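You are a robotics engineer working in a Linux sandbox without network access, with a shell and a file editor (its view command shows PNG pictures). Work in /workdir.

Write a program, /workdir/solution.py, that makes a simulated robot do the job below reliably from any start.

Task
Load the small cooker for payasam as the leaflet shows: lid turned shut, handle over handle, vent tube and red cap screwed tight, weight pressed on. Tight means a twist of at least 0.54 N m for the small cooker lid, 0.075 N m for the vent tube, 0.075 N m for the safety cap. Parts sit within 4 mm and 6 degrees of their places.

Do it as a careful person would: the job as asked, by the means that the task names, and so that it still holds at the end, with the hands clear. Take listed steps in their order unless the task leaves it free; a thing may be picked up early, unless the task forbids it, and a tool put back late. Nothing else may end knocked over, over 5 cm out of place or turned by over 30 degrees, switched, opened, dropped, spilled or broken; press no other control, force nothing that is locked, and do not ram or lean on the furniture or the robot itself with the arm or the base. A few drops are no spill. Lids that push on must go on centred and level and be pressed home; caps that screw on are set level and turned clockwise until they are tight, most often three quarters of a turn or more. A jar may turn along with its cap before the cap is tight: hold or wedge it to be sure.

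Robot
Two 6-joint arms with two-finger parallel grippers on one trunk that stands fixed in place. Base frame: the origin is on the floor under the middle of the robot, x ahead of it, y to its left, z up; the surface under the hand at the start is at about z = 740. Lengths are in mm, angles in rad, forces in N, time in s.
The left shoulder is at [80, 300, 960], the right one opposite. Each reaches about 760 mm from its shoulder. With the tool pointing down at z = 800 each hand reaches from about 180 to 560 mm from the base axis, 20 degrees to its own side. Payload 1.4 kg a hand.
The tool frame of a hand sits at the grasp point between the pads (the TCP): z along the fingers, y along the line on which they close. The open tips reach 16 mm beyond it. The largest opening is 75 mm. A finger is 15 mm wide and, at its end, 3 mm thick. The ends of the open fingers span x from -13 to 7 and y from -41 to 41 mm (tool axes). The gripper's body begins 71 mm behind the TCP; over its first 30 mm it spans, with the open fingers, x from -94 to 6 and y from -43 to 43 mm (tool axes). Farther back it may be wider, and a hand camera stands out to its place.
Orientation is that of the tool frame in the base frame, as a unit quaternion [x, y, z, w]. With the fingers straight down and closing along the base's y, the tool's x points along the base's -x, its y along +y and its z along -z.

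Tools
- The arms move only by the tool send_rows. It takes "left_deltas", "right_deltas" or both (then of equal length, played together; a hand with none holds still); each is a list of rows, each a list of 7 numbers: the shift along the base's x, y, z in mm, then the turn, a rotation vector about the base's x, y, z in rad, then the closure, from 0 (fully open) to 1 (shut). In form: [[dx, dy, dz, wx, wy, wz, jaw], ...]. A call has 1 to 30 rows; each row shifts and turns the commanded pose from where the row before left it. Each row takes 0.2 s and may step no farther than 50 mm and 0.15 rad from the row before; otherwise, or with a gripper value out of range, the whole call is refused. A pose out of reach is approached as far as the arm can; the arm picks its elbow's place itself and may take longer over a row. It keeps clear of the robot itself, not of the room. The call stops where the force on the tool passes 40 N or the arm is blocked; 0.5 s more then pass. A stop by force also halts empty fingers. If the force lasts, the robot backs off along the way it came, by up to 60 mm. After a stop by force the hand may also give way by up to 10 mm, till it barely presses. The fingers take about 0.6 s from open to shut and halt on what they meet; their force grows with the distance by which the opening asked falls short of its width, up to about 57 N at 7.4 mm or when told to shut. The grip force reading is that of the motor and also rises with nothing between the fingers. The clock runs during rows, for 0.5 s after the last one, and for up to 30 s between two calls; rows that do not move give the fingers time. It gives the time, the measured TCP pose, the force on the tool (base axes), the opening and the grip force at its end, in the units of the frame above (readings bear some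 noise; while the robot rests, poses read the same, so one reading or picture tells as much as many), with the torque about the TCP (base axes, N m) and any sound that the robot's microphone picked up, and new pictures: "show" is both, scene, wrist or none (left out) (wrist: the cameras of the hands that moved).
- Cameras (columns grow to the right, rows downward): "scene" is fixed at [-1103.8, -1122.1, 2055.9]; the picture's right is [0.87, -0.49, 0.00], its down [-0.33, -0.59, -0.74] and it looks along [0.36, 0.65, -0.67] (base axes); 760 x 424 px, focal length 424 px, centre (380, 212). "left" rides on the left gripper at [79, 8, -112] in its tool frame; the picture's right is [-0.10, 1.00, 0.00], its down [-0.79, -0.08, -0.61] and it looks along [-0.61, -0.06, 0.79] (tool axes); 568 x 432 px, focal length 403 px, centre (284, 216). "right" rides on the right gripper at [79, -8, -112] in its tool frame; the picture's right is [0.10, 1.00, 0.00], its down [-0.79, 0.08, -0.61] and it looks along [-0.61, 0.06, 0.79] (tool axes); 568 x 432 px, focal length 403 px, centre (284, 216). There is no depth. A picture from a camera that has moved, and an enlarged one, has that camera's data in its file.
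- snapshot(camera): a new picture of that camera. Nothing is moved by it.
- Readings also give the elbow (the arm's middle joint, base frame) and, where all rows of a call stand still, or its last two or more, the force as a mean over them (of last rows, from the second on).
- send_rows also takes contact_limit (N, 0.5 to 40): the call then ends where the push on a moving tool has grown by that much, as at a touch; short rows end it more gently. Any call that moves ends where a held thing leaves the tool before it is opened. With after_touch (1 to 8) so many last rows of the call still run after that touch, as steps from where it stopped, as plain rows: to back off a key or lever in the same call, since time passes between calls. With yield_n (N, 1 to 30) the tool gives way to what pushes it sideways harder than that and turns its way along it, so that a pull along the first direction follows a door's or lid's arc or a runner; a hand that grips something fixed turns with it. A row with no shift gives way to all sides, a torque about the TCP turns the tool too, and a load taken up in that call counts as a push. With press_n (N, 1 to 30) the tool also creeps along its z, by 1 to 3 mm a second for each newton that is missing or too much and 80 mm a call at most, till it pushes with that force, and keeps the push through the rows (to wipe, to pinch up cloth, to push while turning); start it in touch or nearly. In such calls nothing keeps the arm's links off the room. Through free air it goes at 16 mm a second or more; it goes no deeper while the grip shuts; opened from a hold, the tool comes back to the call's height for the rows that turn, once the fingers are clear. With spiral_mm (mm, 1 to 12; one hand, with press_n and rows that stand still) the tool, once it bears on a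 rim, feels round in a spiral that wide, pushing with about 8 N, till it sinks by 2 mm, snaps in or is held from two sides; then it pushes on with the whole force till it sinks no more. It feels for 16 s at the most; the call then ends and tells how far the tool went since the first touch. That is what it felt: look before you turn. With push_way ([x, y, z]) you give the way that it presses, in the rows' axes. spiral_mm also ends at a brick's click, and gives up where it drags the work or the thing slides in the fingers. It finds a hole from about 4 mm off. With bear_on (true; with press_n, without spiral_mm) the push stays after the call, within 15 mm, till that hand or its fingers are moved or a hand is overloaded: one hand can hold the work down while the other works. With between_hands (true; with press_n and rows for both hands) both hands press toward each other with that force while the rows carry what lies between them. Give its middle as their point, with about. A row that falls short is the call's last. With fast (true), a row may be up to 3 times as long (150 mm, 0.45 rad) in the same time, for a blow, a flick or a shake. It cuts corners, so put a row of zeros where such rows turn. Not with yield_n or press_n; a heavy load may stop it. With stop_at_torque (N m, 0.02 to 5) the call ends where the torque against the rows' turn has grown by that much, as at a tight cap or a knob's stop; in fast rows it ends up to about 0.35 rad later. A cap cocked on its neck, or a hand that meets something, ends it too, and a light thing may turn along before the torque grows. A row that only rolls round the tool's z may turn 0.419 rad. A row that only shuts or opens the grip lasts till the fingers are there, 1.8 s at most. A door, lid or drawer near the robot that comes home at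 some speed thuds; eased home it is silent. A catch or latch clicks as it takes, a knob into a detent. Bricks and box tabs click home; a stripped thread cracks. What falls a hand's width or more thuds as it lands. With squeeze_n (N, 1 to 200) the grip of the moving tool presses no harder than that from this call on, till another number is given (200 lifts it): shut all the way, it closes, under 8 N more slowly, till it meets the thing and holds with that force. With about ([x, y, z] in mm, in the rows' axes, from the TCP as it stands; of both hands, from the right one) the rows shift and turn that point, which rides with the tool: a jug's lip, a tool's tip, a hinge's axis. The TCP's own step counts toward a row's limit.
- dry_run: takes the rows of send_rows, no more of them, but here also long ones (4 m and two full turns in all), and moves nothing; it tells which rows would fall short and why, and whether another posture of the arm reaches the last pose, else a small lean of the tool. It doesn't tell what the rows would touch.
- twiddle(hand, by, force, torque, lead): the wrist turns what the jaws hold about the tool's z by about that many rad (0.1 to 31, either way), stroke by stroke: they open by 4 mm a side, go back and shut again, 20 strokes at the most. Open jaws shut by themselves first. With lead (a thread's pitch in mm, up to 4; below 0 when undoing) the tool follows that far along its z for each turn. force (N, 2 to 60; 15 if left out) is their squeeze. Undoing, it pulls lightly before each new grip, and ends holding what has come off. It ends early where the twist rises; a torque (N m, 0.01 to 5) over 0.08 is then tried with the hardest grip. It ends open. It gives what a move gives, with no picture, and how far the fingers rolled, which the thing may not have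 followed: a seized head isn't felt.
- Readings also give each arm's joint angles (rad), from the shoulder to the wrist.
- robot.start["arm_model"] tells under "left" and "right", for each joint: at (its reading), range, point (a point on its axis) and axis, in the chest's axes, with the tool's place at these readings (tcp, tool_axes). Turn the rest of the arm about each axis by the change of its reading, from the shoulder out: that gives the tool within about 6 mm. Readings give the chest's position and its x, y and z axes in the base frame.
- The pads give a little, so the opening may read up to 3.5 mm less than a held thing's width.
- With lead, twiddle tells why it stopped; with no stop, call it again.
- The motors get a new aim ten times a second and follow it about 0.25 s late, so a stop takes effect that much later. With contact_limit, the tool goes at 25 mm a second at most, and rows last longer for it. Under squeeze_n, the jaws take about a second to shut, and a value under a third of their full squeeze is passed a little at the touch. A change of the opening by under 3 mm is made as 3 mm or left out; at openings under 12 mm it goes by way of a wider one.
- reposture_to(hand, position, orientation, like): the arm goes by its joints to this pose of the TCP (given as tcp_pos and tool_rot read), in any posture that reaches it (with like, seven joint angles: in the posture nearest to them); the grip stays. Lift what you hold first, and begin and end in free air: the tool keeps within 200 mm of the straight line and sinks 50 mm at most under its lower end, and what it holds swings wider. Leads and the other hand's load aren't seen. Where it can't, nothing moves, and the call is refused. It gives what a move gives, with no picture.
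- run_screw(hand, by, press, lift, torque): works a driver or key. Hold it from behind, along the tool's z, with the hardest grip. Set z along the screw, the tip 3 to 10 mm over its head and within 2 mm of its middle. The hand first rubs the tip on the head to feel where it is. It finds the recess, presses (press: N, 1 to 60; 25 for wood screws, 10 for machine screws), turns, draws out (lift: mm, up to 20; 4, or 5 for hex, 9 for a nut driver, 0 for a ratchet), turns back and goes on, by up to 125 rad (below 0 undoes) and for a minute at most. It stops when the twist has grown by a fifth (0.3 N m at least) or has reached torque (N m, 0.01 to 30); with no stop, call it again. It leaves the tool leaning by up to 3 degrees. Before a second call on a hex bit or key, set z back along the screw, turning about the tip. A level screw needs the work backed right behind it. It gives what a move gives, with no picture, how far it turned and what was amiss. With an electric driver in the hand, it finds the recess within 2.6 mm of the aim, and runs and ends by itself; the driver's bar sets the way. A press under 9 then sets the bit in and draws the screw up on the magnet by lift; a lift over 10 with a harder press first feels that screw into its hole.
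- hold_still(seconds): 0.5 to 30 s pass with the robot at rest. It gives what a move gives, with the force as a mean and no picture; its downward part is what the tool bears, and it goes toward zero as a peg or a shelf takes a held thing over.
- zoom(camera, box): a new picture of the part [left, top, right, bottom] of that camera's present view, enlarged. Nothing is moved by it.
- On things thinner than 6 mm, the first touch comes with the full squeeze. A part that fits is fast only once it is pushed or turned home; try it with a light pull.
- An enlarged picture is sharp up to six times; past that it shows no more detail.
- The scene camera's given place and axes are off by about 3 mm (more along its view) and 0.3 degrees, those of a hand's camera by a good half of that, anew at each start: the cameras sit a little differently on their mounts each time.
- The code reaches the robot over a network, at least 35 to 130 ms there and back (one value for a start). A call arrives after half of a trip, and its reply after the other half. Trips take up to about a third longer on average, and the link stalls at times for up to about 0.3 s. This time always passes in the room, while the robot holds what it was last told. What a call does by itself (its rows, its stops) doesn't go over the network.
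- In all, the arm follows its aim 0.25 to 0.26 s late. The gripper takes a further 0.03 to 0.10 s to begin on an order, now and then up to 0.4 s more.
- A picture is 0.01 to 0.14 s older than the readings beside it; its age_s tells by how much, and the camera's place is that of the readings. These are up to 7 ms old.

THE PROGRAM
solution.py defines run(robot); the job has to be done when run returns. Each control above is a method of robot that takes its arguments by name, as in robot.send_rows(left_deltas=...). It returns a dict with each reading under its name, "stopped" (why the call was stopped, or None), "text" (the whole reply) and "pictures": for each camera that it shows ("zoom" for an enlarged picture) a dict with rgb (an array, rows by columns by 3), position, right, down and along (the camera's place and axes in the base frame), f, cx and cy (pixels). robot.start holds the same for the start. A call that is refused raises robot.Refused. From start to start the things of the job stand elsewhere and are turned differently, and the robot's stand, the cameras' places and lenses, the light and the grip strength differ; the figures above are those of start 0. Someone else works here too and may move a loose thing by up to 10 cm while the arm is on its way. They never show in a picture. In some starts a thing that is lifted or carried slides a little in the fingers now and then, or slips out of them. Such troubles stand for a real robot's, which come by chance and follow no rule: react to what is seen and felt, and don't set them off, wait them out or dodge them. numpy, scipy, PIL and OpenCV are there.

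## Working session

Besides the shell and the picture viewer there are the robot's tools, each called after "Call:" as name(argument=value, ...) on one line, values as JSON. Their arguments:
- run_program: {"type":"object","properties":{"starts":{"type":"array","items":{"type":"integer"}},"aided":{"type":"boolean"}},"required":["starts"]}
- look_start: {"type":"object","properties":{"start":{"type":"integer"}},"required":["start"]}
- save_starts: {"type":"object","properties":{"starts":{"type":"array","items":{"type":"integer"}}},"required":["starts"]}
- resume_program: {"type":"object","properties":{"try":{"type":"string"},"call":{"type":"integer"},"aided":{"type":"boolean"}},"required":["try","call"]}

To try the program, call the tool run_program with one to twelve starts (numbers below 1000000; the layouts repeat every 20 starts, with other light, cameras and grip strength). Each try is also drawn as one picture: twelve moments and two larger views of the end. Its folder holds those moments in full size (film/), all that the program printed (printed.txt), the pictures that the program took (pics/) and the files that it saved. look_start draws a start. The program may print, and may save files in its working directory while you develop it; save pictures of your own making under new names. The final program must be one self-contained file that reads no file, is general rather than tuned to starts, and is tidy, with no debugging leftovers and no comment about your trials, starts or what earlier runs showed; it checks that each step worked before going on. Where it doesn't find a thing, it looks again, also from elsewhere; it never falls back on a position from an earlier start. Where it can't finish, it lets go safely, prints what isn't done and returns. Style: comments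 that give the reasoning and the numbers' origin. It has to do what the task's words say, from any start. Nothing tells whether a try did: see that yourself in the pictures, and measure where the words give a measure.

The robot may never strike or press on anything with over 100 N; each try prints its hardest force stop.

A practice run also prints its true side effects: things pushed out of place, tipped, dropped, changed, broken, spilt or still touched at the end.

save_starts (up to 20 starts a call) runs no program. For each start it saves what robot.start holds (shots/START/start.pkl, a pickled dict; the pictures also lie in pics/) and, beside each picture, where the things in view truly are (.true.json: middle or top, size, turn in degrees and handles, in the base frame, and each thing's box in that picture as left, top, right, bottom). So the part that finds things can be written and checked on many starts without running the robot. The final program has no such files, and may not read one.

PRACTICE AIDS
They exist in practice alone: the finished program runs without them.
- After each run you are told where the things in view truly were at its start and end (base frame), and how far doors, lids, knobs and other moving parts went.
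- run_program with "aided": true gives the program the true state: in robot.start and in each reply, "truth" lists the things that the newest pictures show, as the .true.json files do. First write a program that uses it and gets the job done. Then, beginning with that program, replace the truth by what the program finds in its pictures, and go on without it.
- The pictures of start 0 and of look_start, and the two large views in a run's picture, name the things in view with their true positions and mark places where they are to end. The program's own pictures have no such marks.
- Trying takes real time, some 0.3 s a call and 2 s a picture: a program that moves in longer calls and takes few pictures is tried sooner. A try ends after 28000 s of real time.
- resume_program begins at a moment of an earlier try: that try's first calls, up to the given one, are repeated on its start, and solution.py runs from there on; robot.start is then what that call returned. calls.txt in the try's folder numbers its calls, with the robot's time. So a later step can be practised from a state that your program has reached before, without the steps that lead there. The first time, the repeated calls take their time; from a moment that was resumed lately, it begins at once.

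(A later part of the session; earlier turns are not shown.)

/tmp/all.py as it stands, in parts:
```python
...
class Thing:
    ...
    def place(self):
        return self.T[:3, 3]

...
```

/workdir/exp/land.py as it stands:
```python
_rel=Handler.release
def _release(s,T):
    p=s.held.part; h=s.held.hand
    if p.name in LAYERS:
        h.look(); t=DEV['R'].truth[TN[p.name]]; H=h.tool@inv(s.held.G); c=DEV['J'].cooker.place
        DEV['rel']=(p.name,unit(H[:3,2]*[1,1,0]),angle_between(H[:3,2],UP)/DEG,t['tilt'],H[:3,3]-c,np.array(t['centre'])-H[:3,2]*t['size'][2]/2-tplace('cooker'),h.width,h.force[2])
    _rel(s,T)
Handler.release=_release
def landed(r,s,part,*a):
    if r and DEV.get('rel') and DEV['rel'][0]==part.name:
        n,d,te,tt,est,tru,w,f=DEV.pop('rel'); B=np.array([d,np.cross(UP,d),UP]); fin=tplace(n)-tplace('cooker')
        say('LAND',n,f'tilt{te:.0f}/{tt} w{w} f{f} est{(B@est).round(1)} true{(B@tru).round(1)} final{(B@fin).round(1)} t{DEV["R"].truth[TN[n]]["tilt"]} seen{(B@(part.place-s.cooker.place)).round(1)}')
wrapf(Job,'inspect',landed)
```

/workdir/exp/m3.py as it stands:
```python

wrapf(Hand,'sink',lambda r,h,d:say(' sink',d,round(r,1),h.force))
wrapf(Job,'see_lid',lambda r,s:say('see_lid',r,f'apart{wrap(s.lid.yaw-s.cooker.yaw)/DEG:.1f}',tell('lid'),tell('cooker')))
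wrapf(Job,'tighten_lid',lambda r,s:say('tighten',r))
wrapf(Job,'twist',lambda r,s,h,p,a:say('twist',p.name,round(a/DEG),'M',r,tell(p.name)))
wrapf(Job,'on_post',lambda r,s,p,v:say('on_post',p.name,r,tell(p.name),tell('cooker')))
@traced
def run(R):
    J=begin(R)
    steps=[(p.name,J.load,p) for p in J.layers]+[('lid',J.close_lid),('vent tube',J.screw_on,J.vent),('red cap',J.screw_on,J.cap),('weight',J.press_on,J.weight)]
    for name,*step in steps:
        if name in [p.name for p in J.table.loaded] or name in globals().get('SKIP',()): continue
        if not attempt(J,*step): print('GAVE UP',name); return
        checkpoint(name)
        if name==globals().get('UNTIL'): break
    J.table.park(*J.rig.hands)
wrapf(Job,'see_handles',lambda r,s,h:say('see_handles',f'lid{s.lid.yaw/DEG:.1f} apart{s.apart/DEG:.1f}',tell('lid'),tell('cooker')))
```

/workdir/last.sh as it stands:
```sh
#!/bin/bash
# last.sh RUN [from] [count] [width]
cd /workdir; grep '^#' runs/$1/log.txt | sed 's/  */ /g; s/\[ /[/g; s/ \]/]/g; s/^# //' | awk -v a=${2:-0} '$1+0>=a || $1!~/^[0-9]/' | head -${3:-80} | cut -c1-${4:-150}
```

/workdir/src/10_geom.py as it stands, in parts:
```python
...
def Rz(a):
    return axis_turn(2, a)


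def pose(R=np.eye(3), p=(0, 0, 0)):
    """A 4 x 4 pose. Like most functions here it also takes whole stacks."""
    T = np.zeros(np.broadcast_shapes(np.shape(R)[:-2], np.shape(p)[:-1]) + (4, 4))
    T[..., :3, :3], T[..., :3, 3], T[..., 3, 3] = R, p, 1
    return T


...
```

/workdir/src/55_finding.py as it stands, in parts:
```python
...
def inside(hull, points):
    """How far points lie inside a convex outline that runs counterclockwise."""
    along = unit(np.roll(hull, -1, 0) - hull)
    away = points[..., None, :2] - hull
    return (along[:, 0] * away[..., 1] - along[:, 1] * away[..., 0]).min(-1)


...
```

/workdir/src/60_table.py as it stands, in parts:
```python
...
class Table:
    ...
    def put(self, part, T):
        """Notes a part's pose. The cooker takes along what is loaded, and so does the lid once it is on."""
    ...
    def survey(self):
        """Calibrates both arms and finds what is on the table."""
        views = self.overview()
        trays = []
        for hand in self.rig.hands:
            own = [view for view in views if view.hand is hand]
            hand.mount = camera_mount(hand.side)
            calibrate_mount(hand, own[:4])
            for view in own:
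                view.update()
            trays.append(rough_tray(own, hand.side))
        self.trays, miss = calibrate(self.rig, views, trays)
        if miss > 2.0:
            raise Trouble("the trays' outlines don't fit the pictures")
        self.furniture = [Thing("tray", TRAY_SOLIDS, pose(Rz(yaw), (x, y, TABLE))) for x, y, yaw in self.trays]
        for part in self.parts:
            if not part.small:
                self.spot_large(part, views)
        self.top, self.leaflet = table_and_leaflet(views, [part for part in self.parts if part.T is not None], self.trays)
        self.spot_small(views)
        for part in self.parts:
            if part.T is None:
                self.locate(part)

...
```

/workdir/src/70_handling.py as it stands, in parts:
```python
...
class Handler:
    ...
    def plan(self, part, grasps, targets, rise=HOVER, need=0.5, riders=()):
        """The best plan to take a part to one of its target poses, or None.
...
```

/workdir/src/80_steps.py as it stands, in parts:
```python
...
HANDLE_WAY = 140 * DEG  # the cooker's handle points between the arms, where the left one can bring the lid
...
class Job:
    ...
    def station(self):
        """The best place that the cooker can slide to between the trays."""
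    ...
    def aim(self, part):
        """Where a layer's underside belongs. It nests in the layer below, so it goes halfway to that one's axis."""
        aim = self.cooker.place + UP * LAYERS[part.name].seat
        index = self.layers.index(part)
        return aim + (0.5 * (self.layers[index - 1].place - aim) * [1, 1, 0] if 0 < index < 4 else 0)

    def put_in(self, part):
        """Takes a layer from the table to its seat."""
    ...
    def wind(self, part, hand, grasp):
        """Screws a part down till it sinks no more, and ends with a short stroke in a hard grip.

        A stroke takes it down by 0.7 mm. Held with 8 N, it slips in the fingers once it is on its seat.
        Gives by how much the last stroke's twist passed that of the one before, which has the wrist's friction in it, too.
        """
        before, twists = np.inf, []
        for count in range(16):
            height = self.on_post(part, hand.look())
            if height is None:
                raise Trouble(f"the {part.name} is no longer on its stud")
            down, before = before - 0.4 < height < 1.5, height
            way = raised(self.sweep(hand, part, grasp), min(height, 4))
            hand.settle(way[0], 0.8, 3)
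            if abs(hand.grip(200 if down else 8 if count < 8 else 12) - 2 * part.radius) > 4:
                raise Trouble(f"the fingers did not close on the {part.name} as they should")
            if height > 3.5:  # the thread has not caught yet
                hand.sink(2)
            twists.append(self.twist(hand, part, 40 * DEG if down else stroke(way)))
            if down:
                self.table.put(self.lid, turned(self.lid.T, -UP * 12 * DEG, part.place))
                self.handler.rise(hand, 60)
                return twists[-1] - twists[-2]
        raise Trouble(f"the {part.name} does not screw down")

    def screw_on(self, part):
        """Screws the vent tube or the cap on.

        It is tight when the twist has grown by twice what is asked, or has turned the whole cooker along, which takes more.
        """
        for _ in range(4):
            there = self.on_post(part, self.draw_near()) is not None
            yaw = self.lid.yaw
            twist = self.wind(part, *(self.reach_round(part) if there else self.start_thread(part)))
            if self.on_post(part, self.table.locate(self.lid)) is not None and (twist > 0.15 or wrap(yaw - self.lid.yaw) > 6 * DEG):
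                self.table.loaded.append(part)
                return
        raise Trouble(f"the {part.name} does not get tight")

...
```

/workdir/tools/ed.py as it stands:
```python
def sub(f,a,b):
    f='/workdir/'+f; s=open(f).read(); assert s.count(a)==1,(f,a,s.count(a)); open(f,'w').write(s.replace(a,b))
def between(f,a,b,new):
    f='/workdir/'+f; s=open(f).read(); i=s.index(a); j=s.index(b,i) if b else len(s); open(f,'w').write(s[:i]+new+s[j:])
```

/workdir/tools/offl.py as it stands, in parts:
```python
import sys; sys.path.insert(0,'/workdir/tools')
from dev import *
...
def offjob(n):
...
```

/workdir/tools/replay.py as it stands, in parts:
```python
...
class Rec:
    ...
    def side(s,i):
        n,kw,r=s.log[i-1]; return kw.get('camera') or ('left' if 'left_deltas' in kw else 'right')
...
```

```bash
cd /workdir && ./last.sh 049_start54 560 3000 160 | grep -E "TROUBLE|CHECK|twist" | cut -c1-75; grep -B1 -E "stop_at_torque" runs/049_start54/log.txt | grep -E "^(65[12]|68[56]|7[0-9][0-9]) " | cut -c1-200 | head -12
```

```text
565 twist vent tube 140 M 0.04 TRUE[1.02 -0.51 172.] y-75 t0
574 twist vent tube 150 M 0.04 TRUE[1.02 -0.51 172.] y136 t0
580 twist vent tube 150 M 0.02 TRUE[1.02 -0.51 171.] y-12 t0
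587 twist vent tube 150 M 0.01 TRUE[1.02 -0.51 171.] y-161 t0
595 twist vent tube 150 M 0.05 TRUE[1.02 -0.51 170.] y52 t0
602 twist vent tube 40 M 0.0 TRUE[1.02 -0.51 170.] y13 t0
629 twist vent tube 135 M 0.07 TRUE[1.02 -0.51 170.] y-121 t0
638 twist vent tube 140 M 0.01 TRUE[1.02 -0.51 169.] y95 t0
645 twist vent tube 140 M 0.08 TRUE[1.02 -0.51 169.] y72 t0
654 twist vent tube 40 M 0.19 TRUE[0.02 -0.51 169.] y64 t0
681 twist vent tube 135 M 0.07 TRUE[0.02 -0.51 169.] y64 t0
688 twist vent tube 40 M 0.15 TRUE[0.02 -0.51 169.] y64 t0
716 twist vent tube 135 M 0.04 TRUE[0.02 -0.51 169.] y64 t0
724 twist vent tube 135 M 0.0 TRUE[0.02 -0.51 169.] y64 t0
732 twist vent tube 40 M 0.29 TRUE[0.02 -0.51 169.] y64 t0
739 CHECKPOINT vent tube
777 twist red cap 125 M 0.05 TRUE[42.02 -31.51 164.] y91 t0
787 twist red cap 140 M 0.03 TRUE[42.02 -31.51 163.] y-50 t0
796 twist red cap 140 M 0.0 TRUE[42.02 -31.51 163.] y172 t0
803 twist red cap 140 M 0.05 TRUE[42.02 -31.51 162.] y36 t0
811 twist red cap 140 M 0.01 TRUE[41.02 -31.51 162.] y-107 t0
817 twist red cap 140 M -0.03 TRUE[41.02 -31.51 162.] y127 t0
824 twist red cap 140 M 0.04 TRUE[41.02 -31.51 161.] y-11 t0
833 twist red cap 140 M 0.09 TRUE[41.02 -31.51 161.] y-136 t0
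841 twist red cap 40 M 0.27 TRUE[42.02 -31.51 161.] y-145 t0
848 CHECKPOINT red cap
940 CHECKPOINT weight
652 t1929.5 send_rows right {'right_deltas': 7, 'stop_at_torque': 0.45} p[424.8, -8.3, 908.1] F[2.1, 0.4, 2.8] M[-0.02, -0.04, 0.19] w18.9 g51.5  
686 t1992.2 send_rows right {'right_deltas': 7, 'stop_at_torque': 0.45} p[424.4, -10.2, 908.2] F[-1.1, -0.6, -0.2] M[-0.01, -0.13, 0.15] w18.9 g51.8  
714 t2043.9 send_rows right {'right_deltas': 18, 'stop_at_torque': 0.45} p[422.6, -3.2, 910.2] F[-2.0, -1.4, -0.7] M[0.04, 0.07, 0.04] w19.4 g8.6  
722 t2058.6 send_rows right {'right_deltas': 18, 'stop_at_torque': 0.45} p[423.4, -3.8, 909.0] F[1.8, 2.5, 4.7] M[-0.02, 0.02, 0.0] w19.5 g7.7  
730 t2071.2 send_rows right {'right_deltas': 7, 'stop_at_torque': 0.45} p[424.2, -9.9, 908.0] F[1.7, 0.2, 3.0] M[0.01, -0.02, 0.29] w18.9 g52.4  
775 t2146.0 send_rows right {'right_deltas': 17, 'stop_at_torque': 0.45} p[464.3, -33.3, 911.3] F[-2.6, -2.1, 4.2] M[0.04, 0.01, 0.05] w19.1 g16.5  
785 t2163.2 send_rows right {'right_deltas': 19, 'stop_at_torque': 0.45} p[465.0, -34.0, 911.0] F[3.2, 2.1, 2.5] M[0.0, 0.07, 0.03] w19.4 g11.4  
794 t2179.8 send_rows right {'right_deltas': 19, 'stop_at_torque': 0.45} p[464.0, -32.9, 910.5] F[0.9, 1.0, -0.5] M[0.0, 0.05, 0.0] w19.5 g10.4  
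```

```bash
cd /workdir && python3 - <<'E'
import sys; sys.path.insert(0,'tools')
from ed import *
F='src/80_steps.py'
sub(F,"return twists[-1] - twists[-2]","return twists[-1] - np.mean(twists[:-1])")
sub(F,"Gives by how much the last stroke's twist passed that of the one before, which has the wrist's friction in it, too.","Gives by how much the last stroke's twist passed that of the others, which shows the wrist's own friction.")
sub(F,"(twist > 0.15 or","(twist > 0.12 or")
sub(F,"It is tight when the twist has grown by twice what is asked, or has turned the whole cooker along, which takes more.","It is tight when the twist has grown by 0.12 N m, well over what is asked, or has turned the whole cooker along.")
E
./mk.sh exp/land.py exp/m3.py; cat > /tmp/pk.py <<'E'
import sys; sys.path.insert(0,'/workdir/tools')
from offl import *
class Stop(Exception): pass
for n in (1,4,7,0,13):
    J=offjob(n); t=J.table; H=J.handler
    t.put(J.cooker,pose(Rz(HANDLE_WAY),J.station())); out=[]
    for hand in J.rig.hands: hand.whole=J.rig.reply['pictures'][hand.side]
    def fetch(plan): H.held=plan; t.carried=plan.part
    def carry(hand,goal):
        out.append(f"{hand.side[0]} in{inside(t.top,(goal@inv(H.held.G))[:3,3]):.0f} d{(goal[:3,3]-H.held.place[:3,3]).round()}"); raise Stop
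    H.fetch=fetch; H.carry=carry
    for part in J.layers:
        try: J.put_in(part)
        except Stop: pass
        H.held=t.carried=None; part.T=pose(p=J.aim(part)); t.loaded.append(part)
    print(n,round(inside(t.top,J.cooker.place)),*out,sep=' | ')
E
python3 /tmp/pk.py
```

```text
1 | 85 | r in92 d[  8. 150. 148.] | r in86 d[ -1. -80. 126.] | r in81 d[  12. -192.   95.] | r in85 d[ 0.  0. 60.] | r in211 d[  87. -122.   41.]
4 | 81 | r in101 d[ -12. -155.  148.] | r in99 d[  19. -118.  126.] | r in81 d[ 0.  0. 95.] | r in81 d[ 0.  0. 60.] | r in207 d[  87. -122.   41.]
7 | 84 | l in166 d[ 69. 155. 148.] | r in86 d[ -1. -80. 126.] | r in93 d[  14. -188.   95.] | l in84 d[ 0.  0. 60.] | r in107 d[  61. -115.   86.]
0 | 138 | r in115 d[-21.  34. 148.] | r in91 d[-30. -89. 126.] | r in108 d[ -19. -188.   95.] | r in138 d[ 0.  0. 60.] | r in102 d[ -10. -192.  131.]
13 | 139 | l in236 d[ 88. 171. 148.] | r in113 d[ -30. -126.  126.] | r in89 d[-37.  16.  95.] | r in139 d[ 0.  0. 60.] | r in139 d[ 0.  0. 41.]
```

Call:
run_program(starts=[81,84,87,62,65,69,71,72], aided=true)

```text
start 81: the program ran to its end; ended at 1578 s after 748 calls; force stops 0; side effects: none; picture: runs/050_start81/film.png
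truly, at the start (base frame, mm): small cooker middle [495.0, -180.0, 801.0], turned 180.0 degrees; cooker grid middle [583.0, 10.0, 753.0], turned 86.0 degrees; dal pan middle [433.0, -368.0, 762.0], turned 92.0 degrees; jaggery pan middle [583.0, -363.0, 762.0], turned 92.0 degrees; pan cover middle [441.0, 6.0, 758.0], turned -5.0 degrees; rubber gasket middle [516.0, -605.0, 749.0], turned 92.0 degrees; small cooker lid middle [518.0, 212.0, 769.0], turned -94.0 degrees; vent tube middle [638.0, -458.0, 754.0], turned -116.0 degrees; safety cap middle [424.0, -448.0, 751.0], turned -3.0 degrees; whistle weight middle [402.0, -534.0, 756.0], turned 28.0 degrees; green tray middle [513.0, 155.0, 746.0], turned -94.0 degrees; green tray middle [513.0, -505.0, 746.0], turned -88.0 degrees
truly, at the end (base frame, mm): small cooker middle [347.0, -104.0, 801.0], turned 125.0 degrees; small cooker lid middle [344.0, -100.0, 877.0], turned 125.0 degrees; vent tube middle [371.0, -139.0, 909.0], turned -59.0 degrees; safety cap middle [401.0, -182.0, 901.0], turned 121.0 degrees; whistle weight middle [371.0, -139.0, 929.0], turned -121.0 degrees; green tray middle [513.0, -505.0, 746.0], turned -88.0 degrees; green tray middle [514.0, 155.0, 746.0], turned -94.0 degrees
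Trouble: the cooker is not where it was.
Trouble: the pan cover is not where it was.
Trouble: the left hand would have to go beyond its reach.

start 84: the program ran to its end; ended at 1581 s after 759 calls; force stops 0; side effects: none; picture: runs/050_start84/film.png
truly, at the start (base frame, mm): small cooker middle [483.0, -162.0, 801.0], turned 180.0 degrees; cooker grid middle [550.0, 33.0, 753.0], turned 92.0 degrees; dal pan middle [410.0, -365.0, 762.0], turned 90.0 degrees; jaggery pan middle [560.0, -365.0, 762.0], turned 90.0 degrees; pan cover middle [390.0, 29.0, 757.0], turned 92.0 degrees; rubber gasket middle [485.0, -605.0, 749.0], turned 90.0 degrees; small cooker lid middle [464.0, 228.0, 769.0], turned -88.0 degrees; vent tube middle [718.0, -436.0, 750.0], turned 152.0 degrees; safety cap middle [353.0, -445.0, 751.0], turned -99.0 degrees; whistle weight middle [421.0, -466.0, 756.0], turned -176.0 degrees; green tray middle [466.0, 171.0, 746.0], turned -88.0 degrees; green tray middle [485.0, -505.0, 746.0], turned -90.0 degrees
truly, at the end (base frame, mm): small cooker middle [389.0, -81.0, 801.0], turned 96.0 degrees; small cooker lid middle [388.0, -76.0, 877.0], turned 96.0 degrees; vent tube middle [394.0, -124.0, 909.0], turned -14.0 degrees; safety cap middle [399.0, -176.0, 901.0], turned 5.0 degrees; whistle weight middle [394.0, -124.0, 929.0], turned 24.0 degrees; green tray middle [486.0, -505.0, 746.0], turned -90.0 degrees; green tray middle [466.0, 171.0, 746.0], turned -88.0 degrees
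Trouble: the cooker is not where it was.
Trouble: the cooker is not where it was.

start 87: the program ran to its end; ended at 1437 s after 683 calls; force stops 0; side effects: none; picture: runs/050_start87/film.png
truly, at the start (base frame, mm): small cooker middle [497.0, -123.0, 801.0], turned -174.0 degrees; cooker grid middle [574.0, 73.0, 753.0], turned 85.0 degrees; dal pan middle [410.0, -315.0, 762.0], turned 90.0 degrees; jaggery pan middle [560.0, -315.0, 762.0], turned 90.0 degrees; pan cover middle [414.0, 87.0, 757.0], turned 85.0 degrees; rubber gasket middle [544.0, -556.0, 749.0], turned -2.0 degrees; small cooker lid middle [511.0, 277.0, 769.0], turned -95.0 degrees; vent tube middle [607.0, -403.0, 754.0], turned -72.0 degrees; safety cap middle [515.0, -439.0, 751.0], turned 170.0 degrees; whistle weight middle [392.0, -513.0, 756.0], turned -59.0 degrees; green tray middle [485.0, -455.0, 746.0], turned -90.0 degrees; green tray middle [506.0, 220.0, 746.0], turned -95.0 degrees
truly, at the end (base frame, mm): small cooker middle [337.0, -35.0, 801.0], turned 131.0 degrees; small cooker lid middle [334.0, -31.0, 877.0], turned 131.0 degrees; vent tube middle [366.0, -67.0, 909.0], turned -16.0 degrees; safety cap middle [400.0, -107.0, 901.0], turned -111.0 degrees; whistle weight middle [366.0, -67.0, 929.0], turned -135.0 degrees; green tray middle [485.0, -455.0, 746.0], turned -90.0 degrees; green tray middle [506.0, 220.0, 746.0], turned -95.0 degrees
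Trouble: the left hand was stopped on its way (stopped in row 6 (left hand): the held thing left the tool; the commanded pose is now the measured one).

start 62: the program ran to its end; ended at 1403 s after 675 calls; force stops 0; side effects: none; picture: runs/050_start62/film.png
truly, at the start (base frame, mm): small cooker middle [445.0, -130.0, 801.0], turned 180.0 degrees; cooker grid middle [549.0, 55.0, 753.0], turned 91.0 degrees; dal pan middle [360.0, -315.0, 762.0], turned 90.0 degrees; jaggery pan middle [497.0, -302.0, 762.0], turned 90.0 degrees; pan cover middle [374.0, 56.0, 758.0], turned -30.0 degrees; rubber gasket middle [467.0, -560.0, 749.0], turned 90.0 degrees; small cooker lid middle [437.0, 308.0, 769.0], turned 144.0 degrees; vent tube middle [616.0, -338.0, 750.0], turned -80.0 degrees; safety cap middle [346.0, -500.0, 751.0], turned 104.0 degrees; whistle weight middle [373.0, -424.0, 756.0], turned -143.0 degrees; green tray middle [467.0, 194.0, 746.0], turned -89.0 degrees; green tray middle [435.0, -455.0, 746.0], turned -90.0 degrees
truly, at the end (base frame, mm): small cooker middle [317.0, -70.0, 801.0], turned 120.0 degrees; small cooker lid middle [315.0, -66.0, 877.0], turned 120.0 degrees; vent tube middle [339.0, -107.0, 909.0], turned -53.0 degrees; safety cap middle [364.0, -152.0, 901.0], turned -143.0 degrees; whistle weight middle [339.0, -107.0, 929.0], turned 163.0 degrees; green tray middle [435.0, -455.0, 746.0], turned -90.0 degrees; green tray middle [467.0, 194.0, 746.0], turned -89.0 degrees

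start 65: the program ran to its end; ended at 1410 s after 668 calls; force stops 0; side effects: none; picture: runs/050_start65/film.png
truly, at the start (base frame, mm): small cooker middle [475.0, -120.0, 801.0], turned 0.0 degrees; cooker grid middle [510.0, 60.0, 753.0], turned 88.0 degrees; dal pan middle [364.0, -331.0, 762.0], turned -1.0 degrees; jaggery pan middle [502.0, -315.0, 762.0], turned 91.0 degrees; pan cover middle [350.0, 66.0, 757.0], turned 88.0 degrees; rubber gasket middle [429.0, -556.0, 749.0], turned 91.0 degrees; small cooker lid middle [446.0, 304.0, 769.0], turned 145.0 degrees; vent tube middle [616.0, -420.0, 750.0], turned -162.0 degrees; safety cap middle [319.0, -492.0, 751.0], turned -170.0 degrees; whistle weight middle [467.0, -426.0, 756.0], turned -108.0 degrees; green tray middle [436.0, 203.0, 746.0], turned -92.0 degrees; green tray middle [428.0, -456.0, 746.0], turned -89.0 degrees
truly, at the end (base frame, mm): small cooker middle [310.0, -51.0, 801.0], turned 130.0 degrees; small cooker lid middle [307.0, -46.0, 877.0], turned 129.0 degrees; vent tube middle [338.0, -83.0, 909.0], turned 6.0 degrees; safety cap middle [370.0, -124.0, 901.0], turned -43.0 degrees; whistle weight middle [338.0, -83.0, 929.0], turned -40.0 degrees; green tray middle [428.0, -456.0, 746.0], turned -89.0 degrees; green tray middle [436.0, 203.0, 746.0], turned -92.0 degrees
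Trouble: the pan cover slipped out of the fingers.
Trouble: the left hand was stopped on its way (out of reach).

start 69: the program ran to its end; ended at 836 s after 388 calls; force stops 1, the hardest at 44 N; side effects: none; picture: runs/050_start69/film.png
truly, at the start (base frame, mm): small cooker middle [429.0, -182.0, 801.0], turned -178.0 degrees; cooker grid middle [522.0, 12.0, 753.0], turned 86.0 degrees; dal pan middle [360.0, -365.0, 762.0], turned 90.0 degrees; jaggery pan middle [510.0, -365.0, 762.0], turned 90.0 degrees; pan cover middle [362.0, 24.0, 757.0], turned 86.0 degrees; rubber gasket middle [435.0, -605.0, 749.0], turned 90.0 degrees; small cooker lid middle [456.0, 215.0, 769.0], turned -94.0 degrees; vent tube middle [647.0, -436.0, 750.0], turned 164.0 degrees; safety cap middle [272.0, -440.0, 747.0], turned 39.0 degrees; whistle weight middle [392.0, -481.0, 756.0], turned -43.0 degrees; green tray middle [452.0, 158.0, 746.0], turned -94.0 degrees; green tray middle [435.0, -505.0, 746.0], turned -90.0 degrees
truly, at the end (base frame, mm): small cooker middle [303.0, -113.0, 801.0], turned 140.0 degrees; pan cover middle [335.0, -141.0, 829.0], turned 85.0 degrees; rubber gasket middle [335.0, -142.0, 861.0], turned -160.0 degrees; small cooker lid middle [456.0, 215.0, 769.0], turned -94.0 degrees; vent tube middle [647.0, -436.0, 750.0], turned 164.0 degrees; safety cap middle [272.0, -440.0, 747.0], turned 39.0 degrees; whistle weight middle [394.0, -479.0, 757.0], turned 46.0 degrees; green tray middle [452.0, 158.0, 746.0], turned -94.0 degrees; green tray middle [435.0, -505.0, 746.0], turned -90.0 degrees
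Trouble: the cooker is not where it was.
Trouble: the fingers don't get down to the dal pan.
Trouble: the fingers don't get down to the dal pan.
Trouble: the right hand was stopped on its way (stopped in row 13 (right hand): the force on the tool passed its limit at 44 N (the readings are from after the stop); the commanded pose is now the measured one).
Trouble: no free way for the left hand.
Trouble: no free way for the left hand.
Trouble: no free way for the left hand.
Trouble: no free way for the left hand.
Trouble: no free way for the left hand.
Trouble: no free way for the left hand.
GAVE UP lid

start 71: the program ran to its end; ended at 1484 s after 707 calls; force stops 0; side effects: none; picture: runs/050_start71/film.png
truly, at the start (base frame, mm): small cooker middle [486.0, -133.0, 801.0], turned 180.0 degrees; cooker grid middle [586.0, 73.0, 753.0], turned 95.0 degrees; dal pan middle [416.0, -314.0, 762.0], turned -66.0 degrees; jaggery pan middle [556.0, -321.0, 762.0], turned 89.0 degrees; pan cover middle [426.0, 58.0, 757.0], turned 95.0 degrees; rubber gasket middle [478.0, -560.0, 749.0], turned 89.0 degrees; small cooker lid middle [487.0, 261.0, 769.0], turned -85.0 degrees; vent tube middle [689.0, -374.0, 750.0], turned -145.0 degrees; safety cap middle [480.0, -425.0, 751.0], turned 89.0 degrees; whistle weight middle [359.0, -506.0, 756.0], turned 13.0 degrees; green tray middle [479.0, -460.0, 746.0], turned -91.0 degrees; green tray middle [493.0, 205.0, 746.0], turned -85.0 degrees
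truly, at the end (base frame, mm): small cooker middle [377.0, -58.0, 801.0], turned 103.0 degrees; small cooker lid middle [376.0, -53.0, 877.0], turned 103.0 degrees; vent tube middle [387.0, -100.0, 909.0], turned -32.0 degrees; safety cap middle [399.0, -151.0, 901.0], turned -176.0 degrees; whistle weight middle [387.0, -100.0, 929.0], turned -34.0 degrees; green tray middle [479.0, -460.0, 746.0], turned -91.0 degrees; green tray middle [493.0, 205.0, 746.0], turned -85.0 degrees
Trouble: the cooker is not where it was.

start 72: the program ran to its end; ended at 1693 s after 779 calls; force stops 0; side effects: none; picture: runs/050_start72/film.png
truly, at the start (base frame, mm): small cooker middle [352.0, 23.0, 801.0], turned -176.0 degrees; cooker grid middle [438.0, 237.0, 753.0], turned 93.0 degrees; dal pan middle [294.0, -165.0, 762.0], turned 89.0 degrees; jaggery pan middle [444.0, -168.0, 762.0], turned 89.0 degrees; pan cover middle [278.0, 230.0, 757.0], turned 93.0 degrees; rubber gasket middle [365.0, -406.0, 749.0], turned 89.0 degrees; small cooker lid middle [349.0, 430.0, 769.0], turned -87.0 degrees; vent tube middle [468.0, -286.0, 754.0], turned 21.0 degrees; safety cap middle [354.0, -249.0, 751.0], turned 121.0 degrees; whistle weight middle [240.0, -283.0, 756.0], turned -26.0 degrees; green tray middle [352.0, 373.0, 746.0], turned -87.0 degrees; green tray middle [366.0, -306.0, 746.0], turned -91.0 degrees; cooker leaflet middle [658.0, -69.0, 873.0], turned -93.0 degrees
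truly, at the end (base frame, mm): small cooker middle [342.0, 39.0, 801.0], turned 109.0 degrees; small cooker lid middle [340.0, 43.0, 877.0], turned 109.0 degrees; vent tube middle [356.0, -2.0, 909.0], turned -122.0 degrees; safety cap middle [372.0, -51.0, 901.0], turned -107.0 degrees; whistle weight middle [356.0, -2.0, 929.0], turned -33.0 degrees; green tray middle [352.0, 373.0, 746.0], turned -87.0 degrees; green tray middle [366.0, -306.0, 746.0], turned -91.0 degrees; yellow tray middle [340.0, -715.0, 757.0], turned -90.0 degrees
Trouble: the dal pan is not where it was.
Trouble: the lid is not where it was.
Trouble: the vent tube is not where it was.
```

```bash
cd /workdir; wc -l src/*.py; ls runs | tail -12; cat last.sh; cat mk.sh
```

```text
   129 src/10_geom.py
   211 src/20_arm.py
   245 src/30_vision.py
   110 src/40_calib.py
   188 src/45_space.py
   149 src/50_parts.py
   239 src/55_finding.py
   257 src/60_table.py
   358 src/70_handling.py
   566 src/80_steps.py
    33 src/90_run.py
  2485 total
046_start68
047_start54
048_start54
049_start54
050_start62
050_start65
050_start69
050_start71
050_start72
050_start81
050_start84
050_start87
#!/bin/bash
# last.sh RUN [from] [count] [width]
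cd /workdir; grep '^#' runs/$1/log.txt | sed 's/  */ /g; s/\[ /[/g; s/ \]/]/g; s/^# //' | awk -v a=${2:-0} '$1+0>=a || $1!~/^[0-9]/' | head -${3:-80} | cut -c1-${4:-150}
#!/bin/bash
cd /workdir; cat src/*.py exp/logger.py exp/trace.py "$@" > solution.py; python3 -m py_compile solution.py
```

```bash
cd /workdir; cat src/70_handling.py
```

```text
# ---------------------------------------------------------------- grasps

HOVER = 45.0       # from this far above a grasp the camera sees the part and the fingers touch nothing
FINGERTIP = 16.4
EMPTY = 0.4        # empty fingers shut to 0.0; the thinnest wall reads 0.8 or more


class Grasp:
    """A way to hold a part: the tool's pose G in the part's frame, and the width that the fingers close on.

    The hand may come askew by a turn about the place it grips; closing, it brings the part round.
    Where there is little to hold, it first aims deeper by press, so that the fingertips surely touch down.
    """

    def __init__(self, G, width, spare=21.0, squeeze=200, cost=0.0, skew=(0, 0, 0), press=0):
        self.G, self.width, self.opening, self.squeeze, self.cost = G, width, width + spare, squeeze, cost
        self.approach, self.press = turned(G, skew, apply(G, UP * 12)), press


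def tilted(tilt, point, beyond):
    """The tool, tilted about its closing axis (degrees), with its fingertips that far beyond a point."""
    return pose(Ry(-tilt * DEG) @ DOWN, point) @ at(0.5, 0, beyond - FINGERTIP)


def pinches(radius, top, depth, width, tilts):
    """Grasps on a round wall from either side, with the fingers' lowest corner depth below its top."""
    grasps = []
    for tilt, side in zip(*grid_of(tilts, (1, -1))):
        R = Ry(-tilt * DEG) @ DOWN
        finger = hand_balls(width)[:, :3] @ R.T
        x, _, z = finger[finger[:, 2].argmin()]
        grasps.append(Grasp(pose(R, (3 - x, side * radius, top - depth - z)), width, cost=tilt / 200))
    return grasps


def handle_grasps(places, height):
    """Grasps across a handle. Those with the camera facing the pot come first."""
    return [Grasp(pose(Rz(turn), (x, 0, height)) @ tilted(tilt, (0, 0, 0), 5.5), 30.0, cost=abs(tilt) / 100 + 0.2 * (turn == 0))
            for x, turn, tilt in zip(*grid_of(places, (0, np.pi), (-30, -15, 0, 10, 20, 30, 42)))]


def stud_grasps():
    """Grasps on the lid's middle stud, which is 22 mm from its centre of mass. From its handle the lid would swing down."""
    return [Grasp(pose(Rz(turn), UP * (BOSS_TOP + 7)) @ tilted(tilt, (0.05 * tilt, 0, 0), 6 - 0.08 * tilt), 7.8, 10,
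                  cost=tilt / 60 + 0.2 * abs(np.cos(turn)), press=3)
            for turn, tilt in zip(*grid_of(np.arange(0, 360, 15) * DEG, (0, 12, 24, 35)))]


def top_grasps(part, tilts=(0, 10, 20, 30), spare=16):
    """Grasps on a small part from above, with the fingertips 2.5 mm over its underside."""
    return [Grasp(tilted(tilt, (0, 0, 8.5), 6 - 0.05 * tilt), 2 * part.radius, spare, 20, tilt / 60) for tilt in tilts]


def side_grasps(part, height):
    """Grasps on a lying small part: across it at a height along its axis, or on its two ends."""
    grasps = []
    for beyond, skew in zip(*grid_of((7.4, 4.0, 1.5), (0, 15, -15, 28, -28))):
        options = dict(spare=14 + 0.5 * abs(skew), squeeze=25, cost=abs(skew) / 40 + ((7.4 - beyond) / 8) ** 2)
        grasps += [Grasp(tilted(angle * side, (0, 0, height), beyond), 2 * part.radius, skew=(skew * DEG, 0, 0), **options)
                   for angle, side in zip(*grid_of(np.arange(45, 136, 7.5), (1, -1)))]
        for side in (1, -1):
            G = pose(Rx(side * np.pi / 2), UP * part.height / 2) @ tilted(0, (0, 0, 0), beyond)
            grasps.append(Grasp(G, part.height, skew=(0, skew * DEG, 0), **options))
    return grasps


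def fingertips(way):
    """Tool poses, and their costs, at which the shut fingers stand on the origin and just reach it along way."""
    yaw, tilt, lean = grid_of(np.arange(0, 360, 15), (0, 10, 18, 26), (-16, -8, 0, 8, 16))
    R = Rz(yaw * DEG) @ Ry(-tilt * DEG) @ DOWN @ Rx(lean * DEG)
    points = hand_balls(0)[:, :3] @ R.swapaxes(1, 2)
    lowest = points[..., 2].min(1, keepdims=True)
    points = np.where(points[..., 2:] < lowest[..., None] + 7, points, np.nan)
    aside = np.cross(UP, way)
    foot = np.nanmax(points @ way, 1, keepdims=True) * way + np.nanmean(points @ aside, 1, keepdims=True) * aside + lowest * UP
    return pose(R, -foot), (tilt + np.abs(lean)) / 200


class Plan:
    """Which hand takes a part with which grasp, and the tool's poses at the pick and at the place."""

    def __init__(self, part, hand, grasp, pick, place, good):
        self.part, self.hand, self.grasp, self.pick, self.place, self.good = part, hand, grasp, pick, place, good
        self.G = grasp.G  # how the part really hangs in the fingers, once that has been seen

    @property
    def load(self):
        return apply(inv(self.G), self.part.corners)


def best_descent(hand, poses, rise, things, opening, need=0.5, ample=8.0, costs=0.0):
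    """The best of the tool poses to come straight down to from rise above, and how good it is."""
    good = np.full(len(poses), -np.inf)
    sensible = (poses[:, 2, 2] < -0.6) & (np.abs(poses[:, 2, 1]) < 0.45)
    if sensible.any():
        ways = np.stack([raised(poses[sensible], height) for height in np.linspace(0, rise, 2 + int(rise / 60))], 1)
        good[sensible] = merit(hand, ways, things, need, ample, opening=opening)
    good = good - costs
    return poses[good.argmax()], good.max()


def lower(hand, goal):
    """Comes down gently on goal unless something is in the way, and gives how far from it the tool ends.

    It goes in stages, each of which corrects the one before while the joints keep their sense of turning.
    Their friction can hold the tool up, or pass for a touch of 10 N, so a stage that fails gets a firmer try.
    """
    for height, step in (22, 8), (10, 4), (4, 3), (0, 2):
        stage = raised(goal, height)
        if hand.tool[2, 3] > stage[2, 3] + 3 or height == 0:
            if all(hand.move(stage, step, contact_limit=limit) or hand.tool[2, 3] > stage[2, 3] + 4 for limit in (10, 18)):
                break
    return norm(gap(hand.tool, goal)[0])


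# ---------------------------------------------------------------- picking and placing

class Handler:
    """Takes parts up and sets them down."""

    def __init__(self, table):
        self.table, self.rig = table, table.rig
        self.held = None       # the plan whose part is in the hand
        self.failed = []       # tool poses at which a grasp has failed

    def plan(self, part, grasps, targets, rise=HOVER, need=0.5, riders=()):
        """The best plan to take a part to one of its target poses, or None.

        targets(hand, grasp) gives a stack of poses for the part and their costs; without it the part
        stays where it is. The hand comes down from rise above and keeps need mm off all other things.
        """
        things, picks, best = self.table.things(part, *riders), [], None
        own = [thing.body for thing in (part, *riders)] if part.handled else []
        for hand in self.rig.hands:
            for grasp in grasps:
                poses = part.T @ (at()[None] if part.handled else SPIN) @ grasp.approach
                costs = grasp.cost + sum(0.5 * (np.abs((poses - T)[:, :3] * [20, 20, 20, 1]).max((1, 2)) < 8) for T in self.failed)
                if part.small:  # the fingers have to close level with the table
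                    costs = costs + 4 * np.abs(poses[:, 2, 1])
                descent = (HOVER, things + own, grasp.opening, 0.5) if targets else (rise, things, grasp.opening, need)
                picks.append((*best_descent(hand, poses, *descent, 4 if part.small else 8, costs), hand, grasp))
        for pick, good, hand, grasp in sorted(picks, key=lambda option: -option[1]):
            if good == -np.inf or (best and good + 2 <= best.good):
                break
            if not targets:
                return Plan(part, hand, grasp, pick, pick, good)
            poses, costs = targets(hand, grasp)
            place, also = best_descent(hand, poses @ grasp.G, rise, things, grasp.width + 8, need, need + 10, costs)
            if good + 2 * also > (best.good if best else -np.inf):
                best = Plan(part, hand, grasp, pick, place, good + 2 * also)
        return best

    def reach_for(self, plan):
        """Goes to the grasp and closes the fingers. It comes down only when two looks in a row agree."""
        hand, part = plan.hand, plan.part
        self.table.park(self.rig.other(hand))
        hand.open_to(plan.grasp.opening)
        self.failed.append(plan.pick)
        self.table.go(hand, raised(plan.pick, HOVER))
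        relative, last = inv(part.T) @ plan.pick, None
        for _ in range(4):
            if not self.table.measure(part, hand.look(), 6.0 if last is None else 3.0):
                break
            plan.pick = part.T @ relative
            if last is not None and norm(plan.pick[:3, 3] - last) < 2.0:
                return self.close_on(plan)
            last = plan.pick[:3, 3]
            hand.move(raised(plan.pick, 24), 10)
            hand.settle(raised(plan.pick, 24), 1.0, 2)
        raise Trouble(f"the {part.name} is not where it was")

    def close_on(self, plan):
        hand, part, grasp = plan.hand, plan.part, plan.grasp
        if lower(hand, plan.pick) > 4:
            raise Trouble(f"the fingers met something beside the {part.name}")
        if grasp.press:
            hand.sink(grasp.press)
        if not max(EMPTY, grasp.width - 5) < hand.grip(grasp.squeeze) < grasp.width + 4:
            raise Trouble(f"the fingers did not close on the {part.name} as they should")
        self.failed = self.failed[:-1]

    def fetch(self, plan):
        self.reach_for(plan)
        self.held, self.table.carried = plan, plan.part
        self.table.unload(plan.part)
        plan.hand.move(raised(plan.pick, HOVER), 8)
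        self.check_grip()
        if not plan.part.small:
            self.regard(plan.hand.look())

    def check_grip(self):
        if self.held.hand.width < max(EMPTY, self.held.grasp.width - 6):
            raise Trouble(f"the {self.held.part.name} slipped out of the fingers")

    def regard(self, view):
        """Notes how the held part hangs: it droops from a pinch, and may have slid."""
        plan, part, tips, fits = self.held, self.held.part, apply(view.tool, UP * 12), []
        for shift, turn in ((1.5, 3), (4, 7)) if part.small else ((3, 5), (1.5, 6), (7, 12)):
            fits.append(fit_part(part, view, view.tool @ inv(plan.G), [shift] * 3, (turn, turn, 0.6 * turn * (not part.small)), tips))
            if borne_out(fits[-1], 0.65):
                break
        found = max(fits, key=lambda found: found.support)
        if not borne_out(found):
            raise Trouble(f"the {part.name} does not hang in the fingers as it should")
        part.T, plan.G = found.T, inv(found.T) @ view.tool

    def carry(self, hand, goal):
        """Takes a hand, with the part that it may hold, to a tool pose. A pan has to stay level on the way."""
        if self.held is None:
            return self.table.go(hand, goal)
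        part = self.held.part
        self.table.go(hand, goal, [part], self.held.load, self.held.G[2, :3] if part.face in ("yellow", "brown") else None)
        self.check_grip()

    def peek(self, hand, near):
        """Measures the cooker from a posture like the tool pose near, so that the arm errs alike in both.

        Right over the cooker the camera would look past it. So the hand stands back and aside
        until the cooker shows beside the fingers and their load.
        """
        table, cooker, load = self.table, self.table.cooker, self.held.load if self.held else None
        view = View(hand, hand.whole)  # only its geometry is used
        free = view.free.copy()
        if self.held:
            ahead = load[apply(inv(hand.mount), load)[:, 2] > 20]
            cv2.fillPoly(free, [cv2.convexHull(np.round(view.project(apply(view.tool, ahead))).astype(np.int32))], 0)
        back, side, up, yaw = grid_of(np.arange(0, 201, 40.0), np.arange(-150, 151, 50.0), (0, 45, 90), np.arange(-60, 61, 20) * DEG)
        facing = bearing(near[:3, :3] @ hand.mount[:3, 2])
        poses = pose(Rz(yaw) @ near[:3, :3], near[:3, 3] + np.stack([-back, side, up], 1) @ Rz(facing).T)
        rim = apply(cooker.T, ring(87, COOKER_RIM, 12)[:, 0])
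        share = sample(free, view.project(apply(view.tool @ inv(poses), rim))).mean(1)
        change = np.abs(hand.joints_for(poses) - hand.joints_for(near))[:, :5].sum(1)
        good = 3 * np.minimum(share, 0.8) - 0.4 * change - norm(poses[:, :3, 3] - near[:3, 3]) / 500
        if self.held:  # should the part slip, it is to fall well within the table's edge
            good -= np.clip(2 - inside(table.top, (poses @ inv(self.held.G))[:, :3, 3]) / 45, 0, 3)
        best = np.argsort(-good)[:200]
        good = good[best] + 0.5 * merit(hand, poses[best, None], table.things(table.carried), 12, 25, load=load)
        if good.max() == -np.inf:
            raise Trouble("the hand finds no place to look at the cooker from")
        self.carry(hand, poses[best[good.argmax()]])
        view = hand.look()
        if self.held:
            self.regard(view)
        if not table.measure(cooker, view, aslant=True):
            raise Trouble("the cooker is not where it was")

    def set_down(self, goal, slack=8.5):
        """Lowers the held part to a tool pose and lets go."""
        hand, part, grasp = self.held.hand, self.held.part, self.held.grasp
        short = lower(hand, raised(goal, -1.0))
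        self.check_grip()
        if short > slack:
            raise Trouble(f"the {part.name} met something on its way down")
        self.release(goal @ inv(grasp.G))

    def release(self, T):
        """Lets go of the held part, which then stands at the pose T."""
        hand, part = self.held.hand, self.held.part
        hand.open_to(hand.width + (16 if part.small or part.handled else 6))
        part.T, self.held, self.table.carried = T, None, None

    def rise(self, hand, height=HOVER):
        hand.move(raised(hand.tool, 15), 4)
        hand.move(raised(hand.tool, height - 15), 12)

    def free_spot(self, hand, part):
        """A level place with room round it that the hand can reach, and how good it is, in mm.

        It lies as nearly as may be 370 mm from the shoulder that is nearest to the cooker: there that arm is most agile.
        """
        table, places = self.table, MAP[::5, ::5].reshape(-1, 3)
        places = places[(np.abs(table.off_trays(places)) > part.radius + 20) & (inside(table.top, places) > part.radius + 30)]
        places = places + UP * table.floor(places)[:, None]
        others = table.things(part, *table.furniture) + FIXTURES[1:]
        room = np.min([distance(thing.solids, thing.T, places + UP * z) for thing in others for z in (10, 95)], 0) - part.radius
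        own = SHOULDER[hand.side]
        away = places - (own if part.handled else min(SHOULDER.values(), key=lambda point: norm(point - table.cooker.place)))
        good = (np.minimum(room, 110) - 1000 * (room < 15) - np.abs(norm(away[:, :2]) - 370) - 0.1 * np.abs(away[:, 1])
                - 3 * np.maximum(norm((places - own)[:, :2]) - 500, 0))
        return places[good.argmax()], good.max()

    def shift(self, plan):
        """Carries out a plan that ends on the table."""
        if plan is None:
            raise Trouble("no hand can take the part where it lies")
        part = plan.part
        self.fetch(plan)
        self.carry(plan.hand, raised(plan.place, HOVER))
        self.set_down(plan.place)
        if part.small and part.T[2, 2] > 0.9:
            part.T = pose(p=[*part.place[:2], self.table.floor(part.place)])
        self.rise(plan.hand)

    def bring_closer(self, part, grasps, yaw=None):
        """Sets a part that lies awkwardly down again at a better place, turned toward yaw if that is given."""
        targets, others = {}, self.table.things(part, *self.table.furniture) + FIXTURES[1:]
        for hand in self.rig.hands:
            spot, good = self.free_spot(hand, part)
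            poses = pose(p=spot) @ SPIN
            room = np.min([distance(thing.solids, thing.T, apply(poses, part.corners)).min(1) for thing in others], 0)
            turn = 0 if yaw is None else np.abs(wrap(bearing(poses[:, :3, 0]) - yaw))
            targets[hand] = poses, np.where(room > 10, 0.5 * turn + (110 - good) / 200, np.inf)
        self.shift(self.plan(part, grasps, lambda hand, grasp: targets[hand]))

    def stand_up(self, part, height):
        """Turns a lying part upright, or failing that lays it down so that it can be stood up next.

        The hand can tilt by some 45 degrees, once at the pick and once at the place. The part may be
        let go leaning by up to 20 degrees: it would topple only beyond 40.
        """
        spots = {hand: self.free_spot(hand, part)[0] for hand in self.rig.hands}
        leans = np.array([0, 7, 14, 20])

        def upright(hand, grasp):
            side = np.sign(grasp.G[0, 2])
            leaning = [turned(at(), [0, side * lean * DEG, 0], np.array([side * part.radius, 0, 0])) for lean in leans]
            return np.concatenate([pose(p=spots[hand]) @ SPIN @ T for T in leaning]), np.repeat(leans / 60, len(SPIN))

        grasps = side_grasps(part, height)
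        square = [grasp for grasp in grasps if grasp.width < part.height and grasp.cost < 0.6 and grasp.G[2, 2] < -0.3]
        plan = self.plan(part, square, upright, 30)
        if plan is None:
            now, spot = part.T, spots[min(self.rig.hands, key=lambda hand: norm(part.place - SHOULDER[hand.side]))]
            poses, costs = [], []
            for yaw in np.arange(0, 360, 40) * DEG:
                part.T = pose(Rz(yaw) @ Ry(np.pi / 2), spot + UP * part.radius) @ at(z=-part.height / 2)
                then = self.plan(part, square, upright, 30)
                poses.extend(part.T @ SPIN)
                costs.extend([-0.3 * then.good if then else 3.0] * len(SPIN))
            part.T, poses = now, np.array(poses)
            plan = self.plan(part, grasps, lambda hand, grasp: (poses, 1 + np.array(costs) + 4 * np.abs((poses @ grasp.G)[:, 2, 1])), 30)
        self.shift(plan)

    def let_go(self):
        """After trouble: puts back what is still held, and takes the hands up and away."""
        plan = self.held
        if plan and plan.hand.width > EMPTY:
            self.clear_off(plan.hand)
            self.carry(plan.hand, raised(plan.pick, HOVER))
            self.set_down(plan.pick, slack=HOVER)
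            plan.part.T = plan.pick @ inv(plan.grasp.G)
        elif plan:  # it has fallen, and is first sought beneath the hand
            was, now = plan.pick @ inv(plan.grasp.G), plan.hand.tool @ inv(plan.G)
            plan.part.T = pose(Rz(bearing(now[:3, 1]) - bearing(was[:3, 1])) @ was[:3, :3], [*now[:2, 3], was[2, 3]])
        self.held = self.table.carried = None
        for hand in self.rig.hands:
            if hand.jaw == 1:
                hand.open_to(hand.width + 8)
            self.clear_off(hand)

    def clear_off(self, hand):
        """Lifts a hand straight up until it is free of everything."""
        way = raised(hand.tool, np.arange(0, 180, 8.0)[:, None])
        way = way[:1 + int(np.cumprod(hand.margin(way[1:]) > 0).sum())]
        free = clearance(hand, way, self.table.things(self.table.carried), load=self.held.load if self.held else None) > 20
        hand.follow(way[1:free.argmax() + 1 if free.any() else None])
```

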